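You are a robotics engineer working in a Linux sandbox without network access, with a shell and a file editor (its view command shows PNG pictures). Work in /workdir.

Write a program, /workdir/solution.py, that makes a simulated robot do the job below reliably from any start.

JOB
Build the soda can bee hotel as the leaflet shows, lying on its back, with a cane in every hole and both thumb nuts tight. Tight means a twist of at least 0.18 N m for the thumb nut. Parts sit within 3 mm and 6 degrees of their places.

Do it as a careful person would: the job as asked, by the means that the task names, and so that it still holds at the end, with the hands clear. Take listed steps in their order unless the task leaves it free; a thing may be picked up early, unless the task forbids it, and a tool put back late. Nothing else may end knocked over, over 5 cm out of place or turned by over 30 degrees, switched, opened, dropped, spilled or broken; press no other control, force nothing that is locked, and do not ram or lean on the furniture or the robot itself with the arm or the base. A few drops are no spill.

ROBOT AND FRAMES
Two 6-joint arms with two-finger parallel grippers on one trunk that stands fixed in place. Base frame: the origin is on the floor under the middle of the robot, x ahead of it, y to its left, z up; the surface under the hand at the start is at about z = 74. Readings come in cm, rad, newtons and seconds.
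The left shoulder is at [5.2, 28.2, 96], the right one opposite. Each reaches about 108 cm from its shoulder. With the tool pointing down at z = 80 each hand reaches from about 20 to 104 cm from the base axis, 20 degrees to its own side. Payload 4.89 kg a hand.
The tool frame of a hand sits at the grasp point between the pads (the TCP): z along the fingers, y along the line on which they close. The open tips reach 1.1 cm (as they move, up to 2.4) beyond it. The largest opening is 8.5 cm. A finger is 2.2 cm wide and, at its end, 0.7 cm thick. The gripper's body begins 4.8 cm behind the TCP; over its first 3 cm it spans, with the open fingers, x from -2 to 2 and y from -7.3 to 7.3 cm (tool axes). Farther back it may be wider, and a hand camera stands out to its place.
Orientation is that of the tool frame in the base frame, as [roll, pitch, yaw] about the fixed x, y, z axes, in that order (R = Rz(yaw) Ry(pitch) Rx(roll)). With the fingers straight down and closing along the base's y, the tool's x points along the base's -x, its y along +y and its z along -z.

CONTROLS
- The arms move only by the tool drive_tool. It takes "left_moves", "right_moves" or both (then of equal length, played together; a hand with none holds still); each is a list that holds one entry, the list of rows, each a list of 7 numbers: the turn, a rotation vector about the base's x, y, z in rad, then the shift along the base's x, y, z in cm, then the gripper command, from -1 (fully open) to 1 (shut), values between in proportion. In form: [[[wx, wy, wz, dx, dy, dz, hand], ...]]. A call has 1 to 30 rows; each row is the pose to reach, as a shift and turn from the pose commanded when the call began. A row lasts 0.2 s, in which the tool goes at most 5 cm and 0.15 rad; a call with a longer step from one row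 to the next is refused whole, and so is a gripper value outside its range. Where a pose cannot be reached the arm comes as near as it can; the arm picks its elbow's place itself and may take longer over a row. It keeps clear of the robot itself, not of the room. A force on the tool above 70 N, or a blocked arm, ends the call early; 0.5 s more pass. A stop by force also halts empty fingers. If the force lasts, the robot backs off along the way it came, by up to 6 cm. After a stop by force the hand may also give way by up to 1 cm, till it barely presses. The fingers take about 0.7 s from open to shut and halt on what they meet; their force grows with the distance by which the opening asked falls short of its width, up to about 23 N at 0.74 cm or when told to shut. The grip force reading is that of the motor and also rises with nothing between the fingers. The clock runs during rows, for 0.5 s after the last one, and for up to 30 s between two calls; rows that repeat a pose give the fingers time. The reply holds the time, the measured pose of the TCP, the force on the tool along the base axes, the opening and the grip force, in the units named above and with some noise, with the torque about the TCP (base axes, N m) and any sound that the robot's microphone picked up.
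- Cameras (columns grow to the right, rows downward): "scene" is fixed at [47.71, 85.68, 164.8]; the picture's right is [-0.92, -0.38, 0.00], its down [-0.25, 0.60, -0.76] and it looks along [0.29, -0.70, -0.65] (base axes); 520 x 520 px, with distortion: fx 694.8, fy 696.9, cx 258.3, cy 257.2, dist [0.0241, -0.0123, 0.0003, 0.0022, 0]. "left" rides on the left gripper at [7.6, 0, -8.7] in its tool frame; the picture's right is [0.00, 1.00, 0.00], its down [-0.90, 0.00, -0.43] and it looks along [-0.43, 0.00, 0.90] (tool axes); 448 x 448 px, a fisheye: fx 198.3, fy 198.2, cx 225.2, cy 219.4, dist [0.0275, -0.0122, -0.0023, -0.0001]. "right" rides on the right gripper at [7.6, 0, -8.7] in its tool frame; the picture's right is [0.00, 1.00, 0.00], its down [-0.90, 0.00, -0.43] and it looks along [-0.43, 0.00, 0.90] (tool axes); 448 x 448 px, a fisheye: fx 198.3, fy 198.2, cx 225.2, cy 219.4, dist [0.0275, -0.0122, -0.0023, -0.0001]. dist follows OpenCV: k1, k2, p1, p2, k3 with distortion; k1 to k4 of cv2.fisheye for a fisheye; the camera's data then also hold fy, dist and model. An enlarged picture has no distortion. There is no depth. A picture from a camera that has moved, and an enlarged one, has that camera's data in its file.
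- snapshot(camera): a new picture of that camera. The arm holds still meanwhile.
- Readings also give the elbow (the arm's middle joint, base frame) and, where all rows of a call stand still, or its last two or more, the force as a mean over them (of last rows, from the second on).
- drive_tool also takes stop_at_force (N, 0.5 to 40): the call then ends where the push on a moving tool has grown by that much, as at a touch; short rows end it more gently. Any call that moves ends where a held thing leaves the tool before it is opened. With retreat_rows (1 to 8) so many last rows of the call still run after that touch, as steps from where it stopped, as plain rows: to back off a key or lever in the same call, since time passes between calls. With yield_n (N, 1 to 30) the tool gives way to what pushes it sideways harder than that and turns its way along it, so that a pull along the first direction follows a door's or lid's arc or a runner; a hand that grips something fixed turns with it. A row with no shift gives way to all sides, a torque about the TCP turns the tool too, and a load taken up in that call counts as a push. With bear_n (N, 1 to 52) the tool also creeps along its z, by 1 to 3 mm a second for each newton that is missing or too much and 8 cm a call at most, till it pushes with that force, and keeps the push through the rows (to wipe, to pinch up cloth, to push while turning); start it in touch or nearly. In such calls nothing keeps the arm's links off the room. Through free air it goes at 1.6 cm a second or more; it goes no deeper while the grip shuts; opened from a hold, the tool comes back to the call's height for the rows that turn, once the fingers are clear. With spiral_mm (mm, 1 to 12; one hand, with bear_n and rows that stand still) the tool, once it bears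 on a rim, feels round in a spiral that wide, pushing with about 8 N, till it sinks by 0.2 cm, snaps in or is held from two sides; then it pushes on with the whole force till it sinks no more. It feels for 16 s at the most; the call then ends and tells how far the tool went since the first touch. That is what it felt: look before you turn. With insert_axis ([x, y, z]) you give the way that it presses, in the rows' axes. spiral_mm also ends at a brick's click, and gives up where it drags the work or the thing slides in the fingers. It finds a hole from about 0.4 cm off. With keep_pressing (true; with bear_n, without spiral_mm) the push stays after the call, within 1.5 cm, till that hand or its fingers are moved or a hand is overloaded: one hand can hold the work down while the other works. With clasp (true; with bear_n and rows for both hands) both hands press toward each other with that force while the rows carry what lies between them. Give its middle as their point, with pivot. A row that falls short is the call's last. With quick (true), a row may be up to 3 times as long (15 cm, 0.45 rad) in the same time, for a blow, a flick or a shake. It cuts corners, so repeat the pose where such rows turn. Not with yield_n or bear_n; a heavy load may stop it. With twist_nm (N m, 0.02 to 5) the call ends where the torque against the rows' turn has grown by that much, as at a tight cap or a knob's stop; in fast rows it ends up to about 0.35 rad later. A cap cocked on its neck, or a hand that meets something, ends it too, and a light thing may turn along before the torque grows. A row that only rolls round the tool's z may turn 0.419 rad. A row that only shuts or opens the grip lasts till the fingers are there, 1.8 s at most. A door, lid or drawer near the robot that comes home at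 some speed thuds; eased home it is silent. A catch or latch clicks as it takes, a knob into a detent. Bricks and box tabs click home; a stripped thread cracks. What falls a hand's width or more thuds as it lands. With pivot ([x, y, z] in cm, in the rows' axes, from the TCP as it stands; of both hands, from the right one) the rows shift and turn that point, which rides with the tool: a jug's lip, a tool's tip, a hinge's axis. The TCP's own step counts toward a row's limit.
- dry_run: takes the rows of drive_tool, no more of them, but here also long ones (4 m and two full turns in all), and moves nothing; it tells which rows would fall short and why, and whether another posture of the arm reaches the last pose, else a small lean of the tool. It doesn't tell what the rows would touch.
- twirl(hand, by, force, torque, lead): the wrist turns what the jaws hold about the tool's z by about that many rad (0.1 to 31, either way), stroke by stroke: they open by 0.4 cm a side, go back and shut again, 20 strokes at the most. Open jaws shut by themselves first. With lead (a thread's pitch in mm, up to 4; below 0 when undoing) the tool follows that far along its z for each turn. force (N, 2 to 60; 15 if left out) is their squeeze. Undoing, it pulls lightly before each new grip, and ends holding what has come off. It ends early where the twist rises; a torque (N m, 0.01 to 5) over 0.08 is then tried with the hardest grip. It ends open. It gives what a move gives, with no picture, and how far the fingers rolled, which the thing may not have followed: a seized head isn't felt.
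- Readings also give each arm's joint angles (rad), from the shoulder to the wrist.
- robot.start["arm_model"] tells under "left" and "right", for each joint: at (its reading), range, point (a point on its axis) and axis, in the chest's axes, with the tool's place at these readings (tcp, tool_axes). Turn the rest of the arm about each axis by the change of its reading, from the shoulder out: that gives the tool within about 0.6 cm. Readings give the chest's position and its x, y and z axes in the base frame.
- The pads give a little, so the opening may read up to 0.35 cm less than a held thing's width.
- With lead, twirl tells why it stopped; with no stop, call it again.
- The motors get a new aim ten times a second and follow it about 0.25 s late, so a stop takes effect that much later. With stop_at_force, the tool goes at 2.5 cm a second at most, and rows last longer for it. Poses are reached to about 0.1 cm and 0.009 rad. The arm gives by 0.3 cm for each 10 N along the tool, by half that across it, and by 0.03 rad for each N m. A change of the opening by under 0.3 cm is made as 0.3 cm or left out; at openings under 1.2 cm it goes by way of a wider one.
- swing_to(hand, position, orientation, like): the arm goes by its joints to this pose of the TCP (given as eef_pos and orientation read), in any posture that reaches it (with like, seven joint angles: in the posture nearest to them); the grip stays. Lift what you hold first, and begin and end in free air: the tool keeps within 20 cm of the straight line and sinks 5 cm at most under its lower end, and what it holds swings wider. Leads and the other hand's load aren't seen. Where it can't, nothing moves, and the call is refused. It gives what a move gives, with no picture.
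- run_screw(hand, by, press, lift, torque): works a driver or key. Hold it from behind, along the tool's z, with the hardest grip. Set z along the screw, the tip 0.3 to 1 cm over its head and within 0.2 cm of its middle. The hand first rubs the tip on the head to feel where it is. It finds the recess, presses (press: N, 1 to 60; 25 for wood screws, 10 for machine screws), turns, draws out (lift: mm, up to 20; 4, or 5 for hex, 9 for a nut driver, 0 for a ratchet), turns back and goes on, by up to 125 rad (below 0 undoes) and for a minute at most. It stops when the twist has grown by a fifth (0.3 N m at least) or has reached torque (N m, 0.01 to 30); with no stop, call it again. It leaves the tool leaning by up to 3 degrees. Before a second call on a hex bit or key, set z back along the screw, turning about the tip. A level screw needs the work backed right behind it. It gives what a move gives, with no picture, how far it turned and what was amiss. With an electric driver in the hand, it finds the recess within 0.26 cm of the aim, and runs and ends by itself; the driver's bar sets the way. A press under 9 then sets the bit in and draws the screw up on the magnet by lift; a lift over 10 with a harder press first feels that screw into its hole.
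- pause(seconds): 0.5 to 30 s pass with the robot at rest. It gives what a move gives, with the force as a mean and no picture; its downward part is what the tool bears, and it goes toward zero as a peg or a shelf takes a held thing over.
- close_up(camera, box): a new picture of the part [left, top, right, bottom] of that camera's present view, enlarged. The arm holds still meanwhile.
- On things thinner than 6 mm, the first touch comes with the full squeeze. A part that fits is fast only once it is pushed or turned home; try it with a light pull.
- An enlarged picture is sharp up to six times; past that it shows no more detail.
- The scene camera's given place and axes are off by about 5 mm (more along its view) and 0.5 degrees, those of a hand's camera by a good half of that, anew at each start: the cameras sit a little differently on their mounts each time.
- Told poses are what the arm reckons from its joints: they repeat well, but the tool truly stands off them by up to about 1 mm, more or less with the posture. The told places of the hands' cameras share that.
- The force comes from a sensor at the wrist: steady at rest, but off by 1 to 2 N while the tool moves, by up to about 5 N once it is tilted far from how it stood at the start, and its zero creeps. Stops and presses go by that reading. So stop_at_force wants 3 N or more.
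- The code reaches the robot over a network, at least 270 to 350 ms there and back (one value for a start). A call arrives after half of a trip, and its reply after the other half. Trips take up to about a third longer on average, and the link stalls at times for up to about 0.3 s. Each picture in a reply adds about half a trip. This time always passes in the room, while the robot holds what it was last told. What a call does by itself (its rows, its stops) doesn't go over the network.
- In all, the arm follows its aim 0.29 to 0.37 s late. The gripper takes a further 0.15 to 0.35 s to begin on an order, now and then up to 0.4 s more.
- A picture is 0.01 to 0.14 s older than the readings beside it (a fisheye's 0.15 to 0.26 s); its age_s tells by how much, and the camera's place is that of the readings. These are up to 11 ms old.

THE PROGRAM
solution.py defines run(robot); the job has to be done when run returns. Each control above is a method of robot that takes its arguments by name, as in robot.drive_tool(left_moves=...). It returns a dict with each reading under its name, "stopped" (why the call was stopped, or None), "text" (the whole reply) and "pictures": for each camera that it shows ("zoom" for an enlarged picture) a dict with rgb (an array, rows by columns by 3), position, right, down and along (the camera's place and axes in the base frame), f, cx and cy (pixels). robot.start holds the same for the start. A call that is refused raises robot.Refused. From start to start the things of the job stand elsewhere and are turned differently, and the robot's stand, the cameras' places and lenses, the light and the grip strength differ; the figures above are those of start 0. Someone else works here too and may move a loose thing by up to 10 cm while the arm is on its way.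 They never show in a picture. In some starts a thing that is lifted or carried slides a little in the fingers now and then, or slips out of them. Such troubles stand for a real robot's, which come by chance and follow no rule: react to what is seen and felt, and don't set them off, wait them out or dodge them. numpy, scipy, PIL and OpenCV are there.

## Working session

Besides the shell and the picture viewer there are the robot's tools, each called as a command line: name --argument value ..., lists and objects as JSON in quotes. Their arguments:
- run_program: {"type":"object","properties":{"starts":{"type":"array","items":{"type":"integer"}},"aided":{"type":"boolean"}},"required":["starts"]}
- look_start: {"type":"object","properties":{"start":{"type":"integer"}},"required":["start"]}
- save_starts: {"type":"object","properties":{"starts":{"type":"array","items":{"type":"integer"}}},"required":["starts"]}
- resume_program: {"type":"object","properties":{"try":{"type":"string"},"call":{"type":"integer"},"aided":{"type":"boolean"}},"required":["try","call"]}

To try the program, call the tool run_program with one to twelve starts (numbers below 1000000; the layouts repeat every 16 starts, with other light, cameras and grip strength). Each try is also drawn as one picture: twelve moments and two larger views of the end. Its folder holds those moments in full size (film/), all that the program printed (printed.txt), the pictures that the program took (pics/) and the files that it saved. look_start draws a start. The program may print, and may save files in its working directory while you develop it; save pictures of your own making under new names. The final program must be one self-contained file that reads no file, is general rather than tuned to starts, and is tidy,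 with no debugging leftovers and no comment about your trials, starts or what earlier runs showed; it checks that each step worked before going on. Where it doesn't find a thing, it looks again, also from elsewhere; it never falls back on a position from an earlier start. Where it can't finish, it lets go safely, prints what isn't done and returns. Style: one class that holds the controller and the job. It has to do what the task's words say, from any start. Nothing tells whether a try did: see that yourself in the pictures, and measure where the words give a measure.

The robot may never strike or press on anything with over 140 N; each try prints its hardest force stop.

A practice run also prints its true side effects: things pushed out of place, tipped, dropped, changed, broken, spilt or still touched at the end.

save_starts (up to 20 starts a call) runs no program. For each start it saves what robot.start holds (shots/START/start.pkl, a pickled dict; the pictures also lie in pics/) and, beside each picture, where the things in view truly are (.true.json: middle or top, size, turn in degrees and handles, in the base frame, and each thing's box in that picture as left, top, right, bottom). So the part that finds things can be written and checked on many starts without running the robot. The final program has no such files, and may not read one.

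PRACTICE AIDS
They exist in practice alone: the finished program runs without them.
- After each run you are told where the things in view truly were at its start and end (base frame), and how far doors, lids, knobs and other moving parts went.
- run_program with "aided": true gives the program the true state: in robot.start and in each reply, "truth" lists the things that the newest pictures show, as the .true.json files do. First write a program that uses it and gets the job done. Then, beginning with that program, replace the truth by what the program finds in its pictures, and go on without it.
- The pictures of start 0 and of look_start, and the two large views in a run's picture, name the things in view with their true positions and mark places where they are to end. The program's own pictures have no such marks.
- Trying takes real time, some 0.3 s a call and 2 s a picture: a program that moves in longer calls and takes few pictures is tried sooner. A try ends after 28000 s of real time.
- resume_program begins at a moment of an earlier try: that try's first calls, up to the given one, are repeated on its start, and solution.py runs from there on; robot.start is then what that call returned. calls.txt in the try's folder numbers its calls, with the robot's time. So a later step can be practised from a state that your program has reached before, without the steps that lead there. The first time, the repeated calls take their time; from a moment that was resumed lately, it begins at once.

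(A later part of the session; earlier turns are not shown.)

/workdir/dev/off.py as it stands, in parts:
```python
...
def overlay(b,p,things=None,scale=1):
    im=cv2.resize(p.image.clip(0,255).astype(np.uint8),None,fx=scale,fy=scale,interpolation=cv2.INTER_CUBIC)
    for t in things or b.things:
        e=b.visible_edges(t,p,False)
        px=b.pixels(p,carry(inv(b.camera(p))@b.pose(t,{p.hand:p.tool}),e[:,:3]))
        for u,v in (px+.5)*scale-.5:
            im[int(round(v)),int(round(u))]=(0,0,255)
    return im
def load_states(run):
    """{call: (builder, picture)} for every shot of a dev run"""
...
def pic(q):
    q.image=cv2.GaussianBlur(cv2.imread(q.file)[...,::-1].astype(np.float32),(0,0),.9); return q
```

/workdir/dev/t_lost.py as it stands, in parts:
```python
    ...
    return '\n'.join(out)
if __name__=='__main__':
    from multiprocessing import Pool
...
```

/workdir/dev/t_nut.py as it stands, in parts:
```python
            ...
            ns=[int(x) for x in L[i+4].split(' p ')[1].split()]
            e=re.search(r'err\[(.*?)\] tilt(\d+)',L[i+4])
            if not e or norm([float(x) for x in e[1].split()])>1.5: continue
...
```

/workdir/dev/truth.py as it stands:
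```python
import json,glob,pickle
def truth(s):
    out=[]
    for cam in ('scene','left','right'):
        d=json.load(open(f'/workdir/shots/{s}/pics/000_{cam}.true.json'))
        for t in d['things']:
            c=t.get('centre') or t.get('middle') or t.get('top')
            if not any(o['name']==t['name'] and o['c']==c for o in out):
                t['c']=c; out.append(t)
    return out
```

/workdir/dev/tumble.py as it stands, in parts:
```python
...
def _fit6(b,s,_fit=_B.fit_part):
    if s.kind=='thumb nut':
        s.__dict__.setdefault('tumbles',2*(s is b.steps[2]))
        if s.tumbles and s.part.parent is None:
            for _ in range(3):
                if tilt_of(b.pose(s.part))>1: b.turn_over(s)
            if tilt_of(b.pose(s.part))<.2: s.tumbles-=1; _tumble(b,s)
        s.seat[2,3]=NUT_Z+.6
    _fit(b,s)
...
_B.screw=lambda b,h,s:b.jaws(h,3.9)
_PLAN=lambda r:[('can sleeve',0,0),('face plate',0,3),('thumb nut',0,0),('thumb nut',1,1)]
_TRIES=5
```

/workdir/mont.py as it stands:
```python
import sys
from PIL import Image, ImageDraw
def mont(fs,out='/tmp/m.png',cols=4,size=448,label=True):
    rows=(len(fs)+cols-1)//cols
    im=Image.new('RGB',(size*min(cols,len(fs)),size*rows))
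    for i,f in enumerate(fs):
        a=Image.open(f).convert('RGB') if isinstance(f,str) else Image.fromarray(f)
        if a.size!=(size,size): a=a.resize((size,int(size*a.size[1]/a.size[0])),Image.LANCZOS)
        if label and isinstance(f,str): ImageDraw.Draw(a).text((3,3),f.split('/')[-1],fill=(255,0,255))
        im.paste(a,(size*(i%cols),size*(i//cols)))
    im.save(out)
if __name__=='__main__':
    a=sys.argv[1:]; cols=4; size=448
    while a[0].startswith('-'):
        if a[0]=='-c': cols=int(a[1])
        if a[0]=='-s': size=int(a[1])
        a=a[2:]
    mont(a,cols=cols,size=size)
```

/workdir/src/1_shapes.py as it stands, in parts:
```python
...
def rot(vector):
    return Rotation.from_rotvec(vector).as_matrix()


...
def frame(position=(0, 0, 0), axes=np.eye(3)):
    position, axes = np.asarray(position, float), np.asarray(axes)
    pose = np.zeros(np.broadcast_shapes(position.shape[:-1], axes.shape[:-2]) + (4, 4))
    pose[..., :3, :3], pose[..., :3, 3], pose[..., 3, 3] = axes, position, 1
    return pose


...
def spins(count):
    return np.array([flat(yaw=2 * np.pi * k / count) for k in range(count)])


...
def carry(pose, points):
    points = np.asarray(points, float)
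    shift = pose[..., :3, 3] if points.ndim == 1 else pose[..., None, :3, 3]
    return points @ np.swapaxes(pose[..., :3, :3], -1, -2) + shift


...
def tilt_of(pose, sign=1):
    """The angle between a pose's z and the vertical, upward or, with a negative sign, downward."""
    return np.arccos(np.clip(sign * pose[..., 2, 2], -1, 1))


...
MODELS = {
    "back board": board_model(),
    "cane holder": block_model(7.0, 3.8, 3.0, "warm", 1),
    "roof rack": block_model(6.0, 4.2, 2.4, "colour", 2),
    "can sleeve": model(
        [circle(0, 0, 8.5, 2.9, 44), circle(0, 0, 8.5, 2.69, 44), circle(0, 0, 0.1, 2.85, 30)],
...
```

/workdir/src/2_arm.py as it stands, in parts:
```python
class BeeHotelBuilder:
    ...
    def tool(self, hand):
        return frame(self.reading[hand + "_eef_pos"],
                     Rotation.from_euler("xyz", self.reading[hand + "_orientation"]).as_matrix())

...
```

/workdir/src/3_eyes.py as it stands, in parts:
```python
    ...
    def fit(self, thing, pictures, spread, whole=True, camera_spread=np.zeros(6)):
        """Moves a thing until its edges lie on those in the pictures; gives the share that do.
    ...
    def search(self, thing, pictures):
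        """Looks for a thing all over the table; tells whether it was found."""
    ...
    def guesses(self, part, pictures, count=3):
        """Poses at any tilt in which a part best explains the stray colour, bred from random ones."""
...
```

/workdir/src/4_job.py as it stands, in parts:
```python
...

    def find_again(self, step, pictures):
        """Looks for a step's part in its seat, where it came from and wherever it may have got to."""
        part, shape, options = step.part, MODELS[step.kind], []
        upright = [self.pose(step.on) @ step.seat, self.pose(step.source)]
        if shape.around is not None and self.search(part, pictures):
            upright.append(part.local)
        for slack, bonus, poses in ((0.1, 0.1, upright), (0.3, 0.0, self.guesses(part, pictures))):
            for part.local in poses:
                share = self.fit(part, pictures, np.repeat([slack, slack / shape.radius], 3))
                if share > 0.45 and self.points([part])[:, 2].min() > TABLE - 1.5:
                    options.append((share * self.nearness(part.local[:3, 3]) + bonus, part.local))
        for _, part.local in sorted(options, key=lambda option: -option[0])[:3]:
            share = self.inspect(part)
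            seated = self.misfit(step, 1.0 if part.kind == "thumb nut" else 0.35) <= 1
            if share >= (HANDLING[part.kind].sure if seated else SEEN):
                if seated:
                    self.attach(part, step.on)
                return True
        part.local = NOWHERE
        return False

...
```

```bash
cd /workdir; nproc; for s in 0 1 2 3 4 5 6 7 8 10 11 13; do echo "== $s"; grep -E "DROP|RESULT|TROUBLE|find_again|plan .* flip|turn_over" runs/029_start$s/log.txt | sed -E 's/^ *[0-9.]+ //; s/ +/ /g' | awk '/DROP/{on=1;n=0} on{ if ($0~/find_again False/||$0~/cannot find/){n++; if(n>1)next}; if ($0~/slipped|seat is blocked/) next; print} /RESULT/{on=0}' | sed -E 's/thumb nut/nut/; s/face plate/plate/; s/ at\[[^]]*\] flip.*//; s/find_again/found/; s/axis\[[^]]*\] //' | cut -c1-90 | grep -v -E "plan .* cost [0-2]\.[0-9]" | paste -sd'|' | cut -c1-1500; done
```

```text
2
== 0
c73 DROP plate [80.2 -3.9 90.6]|c100 found True None at[77.4 -12.2 74.6] err[-0.04 0.06 0.00] tilt0|c113 DROP plate [83.6 2.6 90.4]|c137 found True back board at[83.8 2.3 84.6] err[-0.04 -0.03 -0.01] tilt0|c137 RESULT plate ok 2|c159 DROP tumbled [80.9 -20.6 93.7]|c194 found False None at[0.0 0.0 -73.3] err[-62.70 1.60 -148.00] tilt0|c680 RESULT nut FAILED 5|c690 DROP nut [79.7 4.2 90.9]|c731 found False None at[0.0 0.0 -73.3] err[-68.60 -3.60 -148.00] tilt180|c1211 RESULT nut FAILED 5
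== 1
c87 DROP plate [74.1 -13.7 90.5]|c113 found True None at[73.3 -14.1 74.6] err[-0.06 -0.01 0.00] tilt0|c122 DROP plate [76.0 -11.9 90.4]|c148 found True None at[73.3 -14.2 74.6] err[-0.05 0.00 0.00] tilt0|c160 DROP plate [85.6 -3.0 90.5]|c184 found True None at[85.5 -2.5 84.6] err[-0.16 -0.03 0.05] tilt0|c208 RESULT plate ok 3|c229 DROP tumbled [77.6 -23.2 93.8]|c243 found False None at[0.0 0.0 -73.3] err[-100.60 -56.60 -74.60] tilt90|c463 RESULT nut FAILED 5|c476 DROP nut [81.8 -10.8 91.0]|c500 found True back board at[81.8 -10.7 86.5] err[-0.06 0.06 0.00] tilt0|c512 RESULT nut ok 1
== 2
c75 DROP plate [69.0 4.4 90.4]|c101 found True None at[65.3 6.0 74.6] err[-0.02 0.00 0.00] tilt0|c111 DROP plate [81.3 -1.5 90.2]|c151 found False None at[0.0 0.0 -73.4] err[-74.00 -2.90 -150.40] tilt24|c170 found True None at[74.0 2.8 77.0] err[-0.04 -0.06 0.02] tilt24|c179 DROP plate [83.2 -2.3 90.3]|c205 found True None at[81.6 4.2 77.5] err[0.00 0.03 -0.03] tilt180|c205 plan plate right cost 21.8 lean 17|c209 !! TROUBLE take the plate is not where it was|c230 found True None at[81.6 4.2 77.6] err[-0.04 0.04 0.04] tilt180|c230 plan plate right cost 22.0 lean 23|c234 !! TROUBLE take the plate is not where it was|c255 found True None at[81.6 4.2 77.6] err[0.01 0.00 0.06] tilt180|c255 plan plate right cost 22.6 lean 23|c259 !! TROUBLE take the plate is not where it was|c259 RESULT plate FAILED 5|c273 DROP tumbled [78.2 -4.1 93.7]|c309 found True None at[74.0 -34.1 75.4] err[-0.00 -0.02 -0.00] tilt90|c309 turn_over |c312 !! TROUBLE take the nut is not where it was|c348 found False None at[0.0 0.0 -73.3] err[-66.50 15.60 -148.00] tilt0|c725 RESULT nut FAILED 5|c746 DROP nut [66.5 -15.7 91.0]|c772 found True None at[66.7 -15.6 74.7] err[0.08 -0.01 0.00] tilt0|c797 RESULT nut ok 1
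== 3
c76 DROP plate [77.6 -18.2 90.3]|c102 found True None at[77.5 -18.2 74.6] err[0.00 0.09 0.00] tilt0|c109 DROP plate [77.5 -18.4 79.4]|c133 found True None at[78.0 -18.2 74.7] err[0.00 0.08 0.09] tilt0|c142 DROP plate [78.1 -18.3 90.3]|c168 found True None at[78.2 -18.2 74.6] err[0.07 0.08 0.00] tilt0|c204 RESULT plate ok 3|c214 DROP tumbled [78.5 2.1 93.7]|c248 found False None at[0.0 0.0 -73.3] err[-70.40 13.50 -148.00] tilt0|c720 RESULT nut FAILED 5|c730 DROP nut [79.9 -3.8 90.9]|c769 found False None at[0.0 0.0 -73.3] err[-81.90 9.40 -148.00] tilt180|c1018 found True None at[80.7 6.6 76.2] err[0.05 -0.10 -0.00] tilt0|c1028 plan nut left cost 12.3 lean -0|c1030 !! TROUBLE take the nut is not where it was|c1220 RESULT nut FAILED 5
== 4
c71 DROP plate [73.1 -21.3 90.5]|c98 found True None at[72.9 -22.4 74.6] err[-0.10 -0.07 0.00] tilt0|c111 DROP plate [80.9 -4.8 90.4]|c136 found True None at[80.9 -5.2 84.6] err[0.00 -0.11 0.04] tilt0|c144 DROP plate [80.9 -4.8 89.5]|c169 found True None at[80.9 -5.1 84.6] err[-0.04 -0.05 0.02] tilt0|c205 RESULT plate ok 3|c215 DROP tumbled [74.6 -10.8 93.7]|c250 found False None at[0.0 0.0 -73.3] err[-67.30 -0.90 -148.00] tilt0|c737 RESULT nut FAILED 5|c750 DROP nut [80.8 -10.0 90.9]|c774 found True back board at[80.9 -10.0 86.5] err[-0.05 -0.13 0.01] tilt0|c786 RESULT nut ok 1
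== 5
c76 DROP plate [68.4 -27.1 90.4]|c102 found True None at[68.6 -27.3 74.6] err[-0.08 0.12 0.00] tilt0|c109 DROP plate [68.4 -27.2 79.5]|c133 found True None at[68.6 -27.3 74.6] err[-0.08 0.12 0.00] tilt0|c140 DROP plate [68.4 -27.2 79.5]|c164 found True None at[68.6 -27.3 74.6] err[-0.11 0.10 0.00] tilt0|c188 RESULT plate ok 3|c198 DROP tumbled [76.0 -2.6 93.7]|c218 found True None at[66.1 2.9 74.6] err[-0.12 -0.06 -0.05] tilt180|c218 turn_over |c239 turn_over |c269 DROP tumbled [78.3 -3.1 93.7]|c290 found True None at[83.6 -1.4 85.8] err[0.01 0.00 -0.06] tilt2|c316 RESULT nut ok 2|c323 DROP nut [63.2 -4.2 80.1]|c347 found True None at[63.2 -4.1 74.7] err[-0.09 0.04 0.00] tilt0|c374 RESULT nut ok 1
== 6
c74 DROP plate [78.9 -7.4 90.3]|c100 found True None at[79.8 -17.6 74.6] err[-0.01 0.08 0.00] tilt0|c107 DROP plate [79.8 -17.4 79.5]|c131 found True None at[80.3 -17.6 74.6] err[-0.02 0.06 0.00] tilt0|c141 DROP plate [80.4 0.6 90.5]|c175 found False None at[0.0 0.0 -73.4] err[-80.30 3.10 -158.00] tilt0|c195 found True None at[80.3 -3.1 84.3] err[0.03 0.01 -0.25] tilt0|c197 !! TROUBLE take the plate is not where it was|c287 found True None at[80.3 -3.1 84.4] err[0.01 0.04 -0.17] tilt0|c289 !! TROUBLE take the plate is not where it was|c345 found True None at[80.3 -3.1 84.4] err[0.03 0.04 -0.22] tilt0|c347 !! TROUBLE take the plate is not where it was|c347 RESULT plate FAILED 5|c360 DROP tumbled [72.8 -2.3 93.7]|c395 found False None at[0.0 0.0 -73.3] err[-66.90 0.80 -148.60] tilt90|c825 RESULT nut FAILED 5|c835 DROP nut [80.0 -4.7 91.0]|c875 found False None at[0.0 0.0 -73.3] err[-66.90 0.80 -148.60] tilt90|c1288 RESULT nut FAILED 5
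== 7
c74 DROP plate [75.7 -10.1 90.4]|c101 found True None at[73.5 -16.6 74.6] err[0.09 -0.05 0.00] tilt0|c111 DROP plate [80.2 1.7 90.4]|c137 found True back board at[80.2 1.6 84.6] err[0.09 -0.02 -0.03] tilt0|c137 RESULT plate ok 2|c158 DROP tumbled [66.2 -23.7 93.7]|c179 found True None at[71.4 -16.6 74.7] err[-0.00 -0.13 0.00] tilt0|c186 !! TROUBLE take the fingers missed the nut|c208 found True None at[71.1 -15.4 74.7] err[0.10 -0.13 0.00] tilt0|c230 RESULT nut ok 2|c243 DROP nut [78.6 -4.7 90.9]|c267 found True back board at[78.6 -4.9 86.5] err[0.09 -0.12 0.00] tilt0|c279 RESULT nut ok 1
== 8
c101 DROP plate [79.9 -5.7 90.3]|c127 found True None at[74.5 -12.0 75.5] err[-0.05 0.01 0.02] tilt17|c140 DROP plate [81.3 -2.8 90.4]|c165 found True back board at[81.3 -2.9 84.6] err[-0.05 0.08 -0.01] tilt0|c165 RESULT plate ok 2|c186 DROP tumbled [79.4 -29.2 93.7]|c207 found True None at[74.2 -15.6 74.7] err[-0.11 -0.03 0.00] tilt0|c218 DROP tumbled [74.9 -13.1 93.7]|c239 found True None at[83.1 -19.6 74.7] err[-0.05 -0.02 0.00] tilt0|c239 plan nut right cost 14.2 lean -0|c266 RESULT nut ok 2|c275 DROP nut [79.2 -7.8 90.8]|c301 found True back board at[79.3 -7.6 86.5] err[-0.08 0.06 0.01] tilt0|c313 RESULT nut ok 1
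== 10
c79 DROP plate [75.9 0.6 90.3]|c102 found True back board at[76.2 0.4 84.6] err[0.08 -0.11 -0.01] tilt0|c102 RESULT plate ok 1|c113 DROP tumbled [74.3 -19.4 93.7]|c134 found True None at[78.9 -20.1 74.7] err[0.06 -0.07 0.00] tilt0|c146 DROP tumbled [79.1 -17.6 93.7]|c181 found False None at[0.0 0.0 -73.3] err[-62.80 9.10 -148.00] tilt0|c554 RESULT nut FAILED 5|c567 DROP nut [71.4 0.3 90.9]|c591 found True back board at[71.4 0.2 86.5] err[0.10 -0.10 0.04] tilt0|c603 RESULT nut ok 1
== 11
c76 DROP plate [77.1 -3.4 90.5]|c102 found True None at[75.4 -8.5 74.6] err[0.09 -0.08 0.00] tilt0|c111 DROP plate [75.6 -6.8 90.4]|c137 found True None at[74.9 -8.2 74.6] err[0.12 -0.03 0.00] tilt0|c147 DROP plate [77.8 0.3 90.4]|c174 found True None at[76.6 -2.2 75.5] err[0.09 0.03 -0.10] tilt19|c221 RESULT plate ok 3|c242 DROP tumbled [70.3 -15.1 93.7]|c263 found True None at[75.3 -13.7 74.7] err[0.12 -0.07 0.00] tilt0|c275 DROP tumbled [75.3 -8.2 93.8]|c309 found False None at[0.0 0.0 -73.3] err[-66.00 1.20 -148.00] tilt0|c683 RESULT nut FAILED 5|c693 DROP nut [76.8 -0.5 91.0]|c719 found True back board at[76.8 -0.5 86.5] err[0.10 -0.02 -0.03] tilt0|c732 RESULT nut ok 1
== 13
c73 DROP plate [76.3 -22.5 90.4]|c99 found True None at[78.6 -24.5 74.6] err[-0.11 -0.08 0.00] tilt180|c99 plan plate right cost 26.8 lean 11|c102 !! TROUBLE take the plate is not where it was|c124 found True None at[78.6 -24.5 74.6] err[-0.11 -0.08 0.00] tilt180|c124 plan plate right cost 26.9 lean 11|c127 !! TROUBLE take the plate is not where it was|c149 found True None at[78.6 -24.5 74.6] err[-0.09 -0.07 0.00] tilt180|c149 plan plate right cost 27.0 lean 11|c152 !! TROUBLE take the plate is not where it was|c174 found True None at[78.6 -24.5 74.6] err[-0.11 -0.07 0.00] tilt180|c174 plan plate right cost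 26.7 lean -0|c177 !! TROUBLE take the plate is not where it was|c199 found True None at[78.6 -24.5 74.6] err[-0.09 -0.06 0.00] tilt180|c199 plan plate right cost 27.0 lean 17|c202 !! TROUBLE take the plate is not where it was|c202 RESULT plate FAILED 5|c215 DROP tumbled [67.4 -23.9 93.6]|c236 found True None at[72.8 -27.0 74.7] |c249 DROP tumbled [73.2 -20.8 93.7]|c271 found True None at[68.8 -15.7 74.7] |c271 turn_over |c291 !! TROUBLE turn_over the nut is not where it was set down|c325 found False None at[0.0 0.0 -73.3] |c598 RESULT nut FAILED 5|c608 DROP nut [63.0 -1.6 90.9]|c634 found True None at[63.1 -1.8 74.7] |c661 RESULT nut ok 1
```

```bash
cd /workdir; awk '/ c99 +find_again/,/ c102 +!!/' runs/029_start13/log.txt | cut -c1-170; awk '/ c205 +find_again/,/ c209 +!!/' runs/029_start2/log.txt | cut -c1-170; awk '/ c195 +find_again/,/ c197 +!!/' runs/029_start6/log.txt | cut -c1-170;  awk '/ c309 +find_again/,/ c312 +!!/' runs/029_start2/log.txt | cut -c1-170; awk '/ c271 +find_again/,/ c291 +!!/' runs/029_start13/log.txt | cut -c1-170; awk '/ c179 +find_again/,/ c186 +!!/' runs/029_start7/log.txt | cut -c1-170; awk '/ c1018 +find_again/,/ c1030 +!!/' runs/029_start3/log.txt | cut -c1-170 | tail -4
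```

```text
 217.6 c99    find_again True None at[78.6 -24.5 74.6] axis[0.00 0.00 1.00] err[-0.11 -0.08 0.00] tilt180
 217.6 c99   fit_part == face plate
 217.6 c99    plan face plate right cost 26.8 lean 11 at[-0.3 0.0 2.4] flip False toolz[-0.01 0.20 -0.98]
 217.6 c99    take 
 221.3 c101    fit face plate  0.97 d[0.03 0.01 -0.04] r[-0.0 0.0 0.0] err[-0.08 -0.07 -0.04] tilt180 p 100
 224.9 c102    move r at[78.69 -24.81 86.02] F[-0.4 0.0 2.2] Mz0.04 gap8.08 q6 -1.63 off[0.06 -0.07 7.66] 0.1deg stopped in row 11 (right hand): the force on the t
 224.9 c102    !! TROUBLE take the face plate is not where it was
 451.1 c205   find_again True None at[81.6 4.2 77.5] axis[-0.07 -0.01 1.00] err[0.00 0.03 -0.03] tilt180
 451.1 c205  fit_part == face plate
 451.1 c205   plan face plate right cost 21.8 lean 17 at[-0.4 0.0 2.4] flip False toolz[0.36 0.03 -0.93]
 451.1 c205   take 
 461.1 c208    fit face plate  0.98 d[0.06 -0.02 -0.02] r[-0.5 3.3 -0.7] err[0.06 0.01 -0.04] tilt180 p 207
 464.2 c209    move r at[81.12 4.18 87.17] F[-0.3 0.0 0.8] Mz-0.04 gap8.05 q6 0.36 off[-0.12 0.01 5.86] 2.4deg stopped in row 9 (right hand): the force on the to
 464.2 c209    !! TROUBLE take the face plate is not where it was
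 450.8 c195   find_again True None at[80.3 -3.1 84.3] axis[0.31 -0.02 -0.95] err[0.03 0.01 -0.25] tilt0
 450.8 c195  fit_part == face plate
 450.8 c195   plan face plate right cost 1.1 lean 6 at[0.1 -0.0 2.3] flip True toolz[0.31 0.08 -0.95]
 450.8 c195   take 
 455.0 c197    fit face plate  0.37 d[-0.00 -0.16 0.01] r[0.3 0.5 0.4] err[0.04 -0.15 -0.28] tilt0 p 196
 455.0 c197    !! TROUBLE take the face plate is not where it was
 708.0 c309   find_again True None at[74.0 -34.1 75.4] axis[-1.00 0.02 -0.01] err[-0.00 -0.02 -0.00] tilt90
 708.0 c309  turn_over 
 708.0 c309   take 
 714.1 c311    fit thumb nut  0.59 d[0.03 0.02 0.02] r[0.0 0.9 -1.0] err[0.02 0.00 0.02] tilt90 p 310
 718.5 c312    move r at[72.81 -34.33 83.91] F[0.5 1.5 1.0] Mz-0.07 gap4.64 q6 -0.34 off[-0.08 -0.01 3.93] 0.6deg stopped in row 15 (right hand): the force on the t
 718.5 c312    !! TROUBLE take the thumb nut is not where it was
 628.5 c271   find_again True None at[68.8 -15.7 74.7] axis[0.01 -0.01 -1.00] 
 628.5 c271  fit_part == thumb nut
 628.5 c271   turn_over 
 628.5 c271    take 
 639.0 c274     fit thumb nut  0.86 d[0.05 0.03 -0.02] r[0.1 -0.2 0.0]  p 273
 645.6 c275     move r at[69.51 -17.10 78.48] F[-0.6 -0.5 -2.2] Mz-0.02 gap4.61 q6 0.72 off[-0.01 -0.02 -0.06] 0.2deg 
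 645.6 c276     fit thumb nut  0.93 d[-0.00 -0.01 -0.07] r[-0.4 -0.2 -0.0]  p 275
 649.0 c277     move r at[69.51 -17.07 76.29] F[-0.9 -0.4 -2.1] Mz-0.05 gap4.61 q6 0.73 off[-0.01 0.01 0.01] 0.0deg 
 650.8 c278     jaws 1.5 r at[69.52 -17.08 76.30] F[-0.8 -0.4 -2.1] Mz-0.06 gap2.80 q6 0.73 f36.2
 653.0 c280    fit thumb nut held 0.91 d[-0.06 0.06 -0.01] r[-0.5 -0.2 0.0]  p 279
 653.0 c280    fit thumb nut held 0.99 d[-0.08 0.09 -0.12] r[-0.6 -0.2 0.1]  p 279
 657.8 c281    move r at[65.30 -18.99 91.62] F[0.6 -0.4 0.9] Mz0.02 gap1.47 q6 1.06 off[1.05 0.46 0.57] 18.5deg stopped in row 17 (right hand): the held thing lef
 664.9 c282    move r at[64.31 -19.43 78.06] F[1.1 -0.7 1.6] Mz-0.05 gap1.47 q6 1.06 off[0.06 0.02 0.01] 0.3deg 
 668.5 c283    move r at[64.25 -19.42 77.04] F[0.9 -0.6 1.5] Mz-0.04 gap1.47 q6 1.05 off[-0.00 0.03 -0.01] 0.4deg 
 670.3 c284    jaws 4.6 r at[64.25 -19.42 77.04] F[1.1 -0.6 1.6] Mz-0.05 gap4.61 q6 1.05 f0.0
 672.5 c285    inspect 
 687.4 c291     fit thumb nut  0.00 d[0.04 -0.06 0.02] r[1.3 1.3 0.9]  p 286 288 290
 687.4 c291     fit thumb nut  0.00 d[0.00 -0.00 0.00] r[0.1 0.1 0.1]  p 286 288 290
 687.4 c291     fit thumb nut  0.00 d[0.09 -0.15 -0.00] r[1.2 1.2 -0.2]  p 286 288 290
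 687.4 c291     fit thumb nut  0.00 d[-0.00 -0.00 -0.00] r[0.0 0.0 -0.0]  p 286 288 290
 687.4 c291    !! TROUBLE turn_over the thumb nut is not where it was set down
 400.8 c179   find_again True None at[71.4 -16.6 74.7] axis[0.00 0.00 1.00] err[-0.00 -0.13 0.00] tilt0
 400.8 c179  take 
 411.1 c182   fit thumb nut  0.73 d[0.01 0.02 -0.01] r[-0.0 -0.0 -0.0] err[0.01 -0.11 -0.01] tilt0 p 181
 417.7 c183   move r at[71.73 -18.11 78.68] F[-2.6 1.0 -0.2] Mz-0.27 gap4.61 q6 0.92 off[-0.08 0.00 0.09] 0.2deg 
 417.7 c184   fit thumb nut  0.91 d[-0.01 -0.04 -0.01] r[-0.0 0.0 -0.0] err[0.00 -0.14 -0.01] tilt0 p 183
 420.7 c185   move r at[71.86 -18.20 76.75] F[-2.4 1.0 -0.5] Mz-0.24 gap4.61 q6 0.92 off[0.06 -0.05 -0.04] 0.3deg 
 422.4 c186   jaws 1.5 r at[71.85 -18.19 76.74] F[-2.7 1.0 -0.5] Mz-0.29 gap1.49 q6 0.92 f0.1
 422.4 c186   !! TROUBLE take the fingers missed the thumb nut
2552.8 c1028  plan thumb nut left cost 12.3 lean -0 at[0.0 0.0 2.9] flip False toolz[0.12 -0.23 -0.97]
2552.8 c1028  take 
2557.6 c1030   fit thumb nut  0.18 d[-0.97 -0.16 0.01] r[-0.1 0.1 -0.2] err[1.18 -0.27 0.01] tilt0 p 1029
2557.6 c1030   !! TROUBLE take the thumb nut is not where it was
```

```bash
cd /workdir; cat > /tmp/v.py <<'E'
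exec(open('/workdir/dev/off.py').read())
ims=[]
for run,n in (('13',101),('2',208),('6',196),('2',311),('13',290),('3',1029)):
    st=load_states('runs/029_start'+run); n=max(k for k in st if k<=n); b,q=st[n]; pic(q)
    ims.append(overlay(b,q,[t for t in b.things if t.local[2,3]>-1 and t.kind in('face plate','thumb nut')]))
cv2.imwrite('/tmp/m.png',np.vstack([np.hstack(ims[:3]),np.hstack(ims[3:])])[...,::-1])
E
timeout 200 python3 /tmp/v.py
```

```text
(no output)
```

View /tmp/m.png

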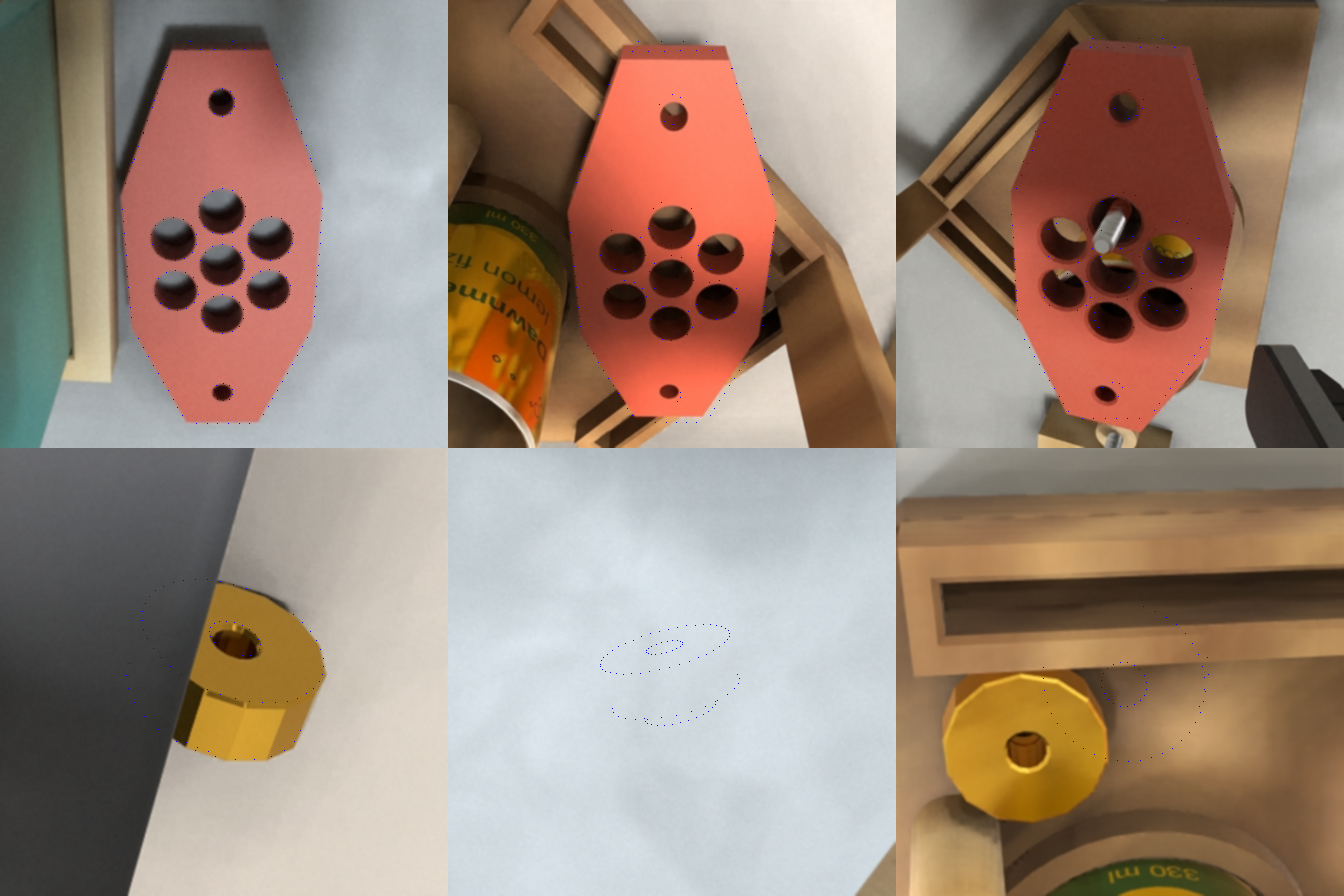

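```bash
cd /workdir; cat > dev/t_rim.py <<'E'
"""offline: ways to find the orientation of every inspected nut"""
exec(open('/workdir/dev/off.py').read())
import re
def cases(run,most=3):
    L=open(run+'/log.txt').read().splitlines(); st=None; count={}
    for i,l in enumerate(L):
        if l.rstrip().endswith('inspect') and i+4<len(L) and 'fit thumb nut' in L[i+4] and 'turn_over' not in ''.join(L[i-12:i]):
            ns=[int(x) for x in L[i+4].split(' p ')[1].split()]
            e=re.search(r'err\[(.*?)\] tilt(\d+)',L[i+4])
            if not e or norm([float(x) for x in e[1].split()])>2.5: continue
            st=st or load_states(run); b=st[ns[-1]][0]
            part=min((t for t in b.things if t.kind=='thumb nut' and t.parent is None),key=lambda t:norm((t.local[:3,3]-st[ns[1]][1].tool[:3,3])[:2]))
            o=min((o for o in b.reading['truth'] if o['name']=='thumb nut'),key=lambda o:norm(np.array(o['centre'])-part.local[:3,3]))
            key=tuple(np.round(o['centre'])); count[key]=count.get(key,0)+1
            if count[key]<=most: yield ns[0],b,part,[pic(st[n][1]) for n in ns],o
def best(b,part,pics,poses):
    fits=[]
    for part.local in poses:
        for slack in (1,.3): s=b.fit(part,pics,slack*np.repeat([.15,.15/MODELS[part.kind].radius],3))
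        fits.append((s,part.local))
    s,part.local=max(fits,key=lambda f:f[0]+.02*f[1][2,2]); return s
def one(run):
    out=[]
    for n,b,part,pics,o in cases(run,2):
        start=part.local; tw=MODELS[part.kind].twin
        def d(s): return 'tilt %3.0f share %.2f err %.2f'%(np.degrees(tilt_of(part.local)),s,norm(carry(part.local,(0,0,.7))-o['centre']))
        a=d(best(b,part,pics,[start,start@tw])); t0=time.time()
        g=b.guesses(part,pics,1)[0]; gt=np.degrees(tilt_of(g)); c=d(best(b,part,pics,[g,g@tw]))
        out.append(f"{run[5:]} {n} true {o['tilt']:3} z{o['centre'][2]} | now {a} | guess {gt:3.0f} {c} {time.time()-t0:.0f}s")
    return '\n'.join(out)
if __name__=='__main__':
    from multiprocessing import Pool
    for s in Pool(2).imap(one,sorted(glob.glob('runs/029_*'))): print(s,flush=True)
E
OMP_NUM_THREADS=1 timeout 400 python3 dev/t_rim.py
```

```text
029_start0 175 true  90 z75.3 | now tilt  25 share 0.34 err 1.19 | guess 123 tilt 117 share 0.36 err 0.23 1s
029_start0 182 true  90 z75.3 | now tilt  40 share 0.29 err 0.80 | guess 120 tilt  91 share 0.81 err 0.07 1s
029_start1 495 true   0 z86.5 | now tilt   1 share 0.91 err 0.09 | guess  21 tilt   1 share 0.93 err 0.09 1s
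029_start10 129 true   0 z74.7 | now tilt   2 share 0.81 err 0.11 | guess 168 tilt   2 share 0.81 err 0.11 1s
029_start10 162 true  90 z75.3 | now tilt 151 share 0.34 err 0.42 | guess  68 tilt 103 share 0.33 err 0.40 1s
029_start10 264 true  90 z75.3 | now tilt  50 share 0.25 err 0.50 | guess 123 tilt 133 share 0.37 err 0.10 1s
029_start10 586 true   0 z86.5 | now tilt   0 share 0.87 err 0.15 | guess 177 tilt   2 share 0.88 err 0.15 1s
029_start11 258 true   0 z74.7 | now tilt   1 share 0.89 err 0.14 | guess 168 tilt   3 share 0.86 err 0.16 1s
029_start11 714 true   0 z86.5 | now tilt   1 share 0.93 err 0.10 | guess   3 tilt   1 share 0.92 err 0.10 1s

029_start2 304 true  90 z75.4 | now tilt  90 share 0.67 err 0.02 | guess  49 tilt  54 share 0.26 err 0.16 1s
029_start2 343 true  90 z75.4 | now tilt  10 share 0.27 err 1.13 | guess  50 tilt  57 share 0.28 err 0.18 1s
029_start2 767 true   0 z74.7 | now tilt   1 share 0.95 err 0.09 | guess  81 tilt  81 share 0.00 err 53.72 1s
029_start3 263 true   0 z76.2 | now tilt  98 share 0.40 err 1.17 | guess  17 tilt   3 share 0.84 err 0.04 1s
029_start3 297 true   0 z76.2 | now tilt  84 share 0.35 err 0.79 | guess 160 tilt   3 share 0.83 err 0.06 1s
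029_start3 1081 true   0 z76.2 | now tilt  98 share 0.40 err 1.10 | guess  14 tilt   1 share 0.85 err 0.11 1s
029_start3 1115 true   0 z76.2 | now tilt  51 share 0.34 err 0.27 | guess  17 tilt   1 share 0.85 err 0.09 1s
029_start4 231 true  90 z76.8 | now tilt  60 share 0.32 err 0.24 | guess  52 tilt  59 share 0.34 err 0.28 1s
029_start4 266 true  90 z76.8 | now tilt 102 share 0.41 err 0.37 | guess  52 tilt  64 share 0.34 err 0.22 1s
029_start4 769 true   0 z86.5 | now tilt   2 share 0.93 err 0.14 | guess  19 tilt   2 share 0.96 err 0.14 1s
029_start5 213 true 180 z74.7 | now tilt 179 share 0.78 err 0.14 | guess 170 tilt 179 share 0.77 err 0.13 1s
029_start5 285 true   2 z85.9 | now tilt   1 share 0.85 err 0.06 | guess 162 tilt   1 share 0.89 err 0.06 1s
029_start5 342 true   0 z74.7 | now tilt   1 share 0.90 err 0.10 | guess 168 tilt   3 share 0.88 err 0.09 1s
029_start6 376 true  90 z75.3 | now tilt  13 share 0.27 err 0.71 | guess 121 tilt 115 share 0.38 err 0.38 1s
029_start6 383 true  90 z75.3 | now tilt  41 share 0.26 err 0.61 | guess 119 tilt 106 share 0.46 err 0.11 1s
029_start7 174 true   0 z74.7 | now tilt   2 share 0.83 err 0.13 | guess   2 tilt   2 share 0.85 err 0.13 1s
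029_start7 203 true   0 z74.7 | now tilt   1 share 0.89 err 0.17 | guess   3 tilt   2 share 0.89 err 0.17 1s
029_start7 262 true   0 z86.5 | now tilt   2 share 0.90 err 0.15 | guess 174 tilt   2 share 0.91 err 0.15 1s
029_start8 202 true   0 z74.7 | now tilt   1 share 0.93 err 0.13 | guess   3 tilt   1 share 0.90 err 0.14 1s
029_start8 234 true   0 z74.7 | now tilt   3 share 0.80 err 0.06 | guess   6 tilt   2 share 0.80 err 0.13 1s
029_start8 296 true   0 z86.5 | now tilt   1 share 0.93 err 0.10 | guess  10 tilt   2 share 0.90 err 0.10 1s
```

```bash
cd /workdir; cat > dev/t_rim2.py <<'E'
exec(open('/workdir/dev/t_rim.py').read().split("def one")[0])
REST=np.array([np.eye(4),frame(axes=rot([np.pi,0,0])),*(spins(12)@frame(axes=rot([0,np.pi/2,0])))])
def one(run):
    out=[]
    for n,b,part,pics,o in cases(run,4):
        start=part.local; sh=MODELS[part.kind]; tw=sh.twin
        def d(s): return 'tilt %3.0f %.2f err %.2f'%(np.degrees(tilt_of(part.local)),s,norm(carry(part.local,(0,0,.7))-o['centre']))
        if best(b,part,pics,[start,start@tw])>.7: continue
        g=b.guesses(part,pics,1)[0]; t0=time.time()
        a=d(best(b,part,pics,frame(carry(g,sh.middle))@REST@frame(-sh.middle))); t1=time.time()-t0
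        r=frame(carry(g,sh.middle),rot([0,0,np.arctan2(g[1,2],g[0,2])])@rot([0,np.pi/2,0]))@frame(-sh.middle)
        c=d(best(b,part,pics,[g,g@tw,r,r@tw]))
        out.append(f"{run[5:]} {n} true {o['tilt']:3} z{o['centre'][2]} | 14 rests {a} {t1:.0f}s | snapped {c}")
    return '\n'.join(out)
if __name__=='__main__':
    from multiprocessing import Pool
    for s in Pool(2).imap(one,sorted(glob.glob('runs/029_*'))):
        if s: print(s,flush=True)
E
OMP_NUM_THREADS=1 timeout 400 python3 dev/t_rim2.py
```

```text
029_start0 175 true  90 z75.3 | 14 rests tilt  91 0.87 err 0.10 3s | snapped tilt  91 0.87 err 0.10
029_start0 182 true  90 z75.3 | 14 rests tilt  91 0.82 err 0.07 3s | snapped tilt  91 0.83 err 0.07
029_start0 210 true  90 z75.3 | 14 rests tilt  91 0.82 err 0.08 3s | snapped tilt  91 0.83 err 0.08
029_start0 217 true  90 z75.3 | 14 rests tilt  91 0.82 err 0.06 3s | snapped tilt  91 0.82 err 0.06
029_start10 162 true  90 z75.3 | 14 rests tilt  89 0.72 err 0.08 3s | snapped tilt  89 0.74 err 0.08
029_start10 264 true  90 z75.3 | 14 rests tilt  91 0.73 err 0.11 3s | snapped tilt  89 0.73 err 0.07
029_start10 366 true  90 z75.3 | 14 rests tilt  90 0.70 err 0.08 3s | snapped tilt  90 0.72 err 0.08
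029_start10 468 true  90 z75.3 | 14 rests tilt  91 0.78 err 0.09 3s | snapped tilt  91 0.78 err 0.09
029_start2 304 true  90 z75.4 | 14 rests tilt  90 0.67 err 0.02 3s | snapped tilt  90 0.68 err 0.02
029_start2 343 true  90 z75.4 | 14 rests tilt  90 0.71 err 0.04 3s | snapped tilt  90 0.70 err 0.04
029_start2 445 true  90 z75.4 | 14 rests tilt  90 0.67 err 0.05 3s | snapped tilt  90 0.67 err 0.05
029_start3 263 true   0 z76.2 | 14 rests tilt   2 0.89 err 0.05 3s | snapped tilt   3 0.84 err 0.04
029_start3 297 true   0 z76.2 | 14 rests tilt   3 0.86 err 0.07 2s | snapped tilt   3 0.83 err 0.06
029_start3 364 true   0 z76.2 | 14 rests tilt   2 0.88 err 0.06 3s | snapped tilt   1 0.89 err 0.06
029_start3 398 true   0 z76.2 | 14 rests tilt   2 0.87 err 0.07 2s | snapped tilt   2 0.86 err 0.06
029_start3 1081 true   0 z76.2 | 14 rests tilt   0 0.86 err 0.12 3s | snapped tilt   1 0.83 err 0.11
029_start3 1115 true   0 z76.2 | 14 rests tilt   2 0.85 err 0.09 3s | snapped tilt   2 0.87 err 0.09
029_start3 1181 true   0 z76.2 | 14 rests tilt   1 0.81 err 0.12 3s | snapped tilt   1 0.83 err 0.12
029_start3 1201 true   0 z76.2 | 14 rests tilt   2 0.85 err 0.08 3s | snapped tilt   2 0.85 err 0.08
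029_start4 231 true  90 z76.8 | 14 rests tilt  91 0.78 err 0.11 3s | snapped tilt  91 0.77 err 0.11
029_start4 266 true  90 z76.8 | 14 rests tilt  91 0.77 err 0.15 3s | snapped tilt  91 0.76 err 0.15
029_start4 301 true  90 z76.8 | 14 rests tilt  91 0.78 err 0.14 3s | snapped tilt  91 0.78 err 0.14
029_start4 336 true  90 z76.8 | 14 rests tilt  91 0.83 err 0.12 3s | snapped tilt  91 0.82 err 0.12
029_start6 376 true  90 z75.3 | 14 rests tilt  90 0.78 err 0.04 3s | snapped tilt  90 0.79 err 0.04
029_start6 383 true  90 z75.3 | 14 rests tilt  91 0.77 err 0.05 3s | snapped tilt  91 0.77 err 0.05
029_start6 411 true  90 z75.3 | 14 rests tilt  91 0.78 err 0.06 3s | snapped tilt  91 0.76 err 0.06
029_start6 418 true  90 z75.3 | 14 rests tilt  91 0.80 err 0.06 3s | snapped tilt  91 0.79 err 0.06
```

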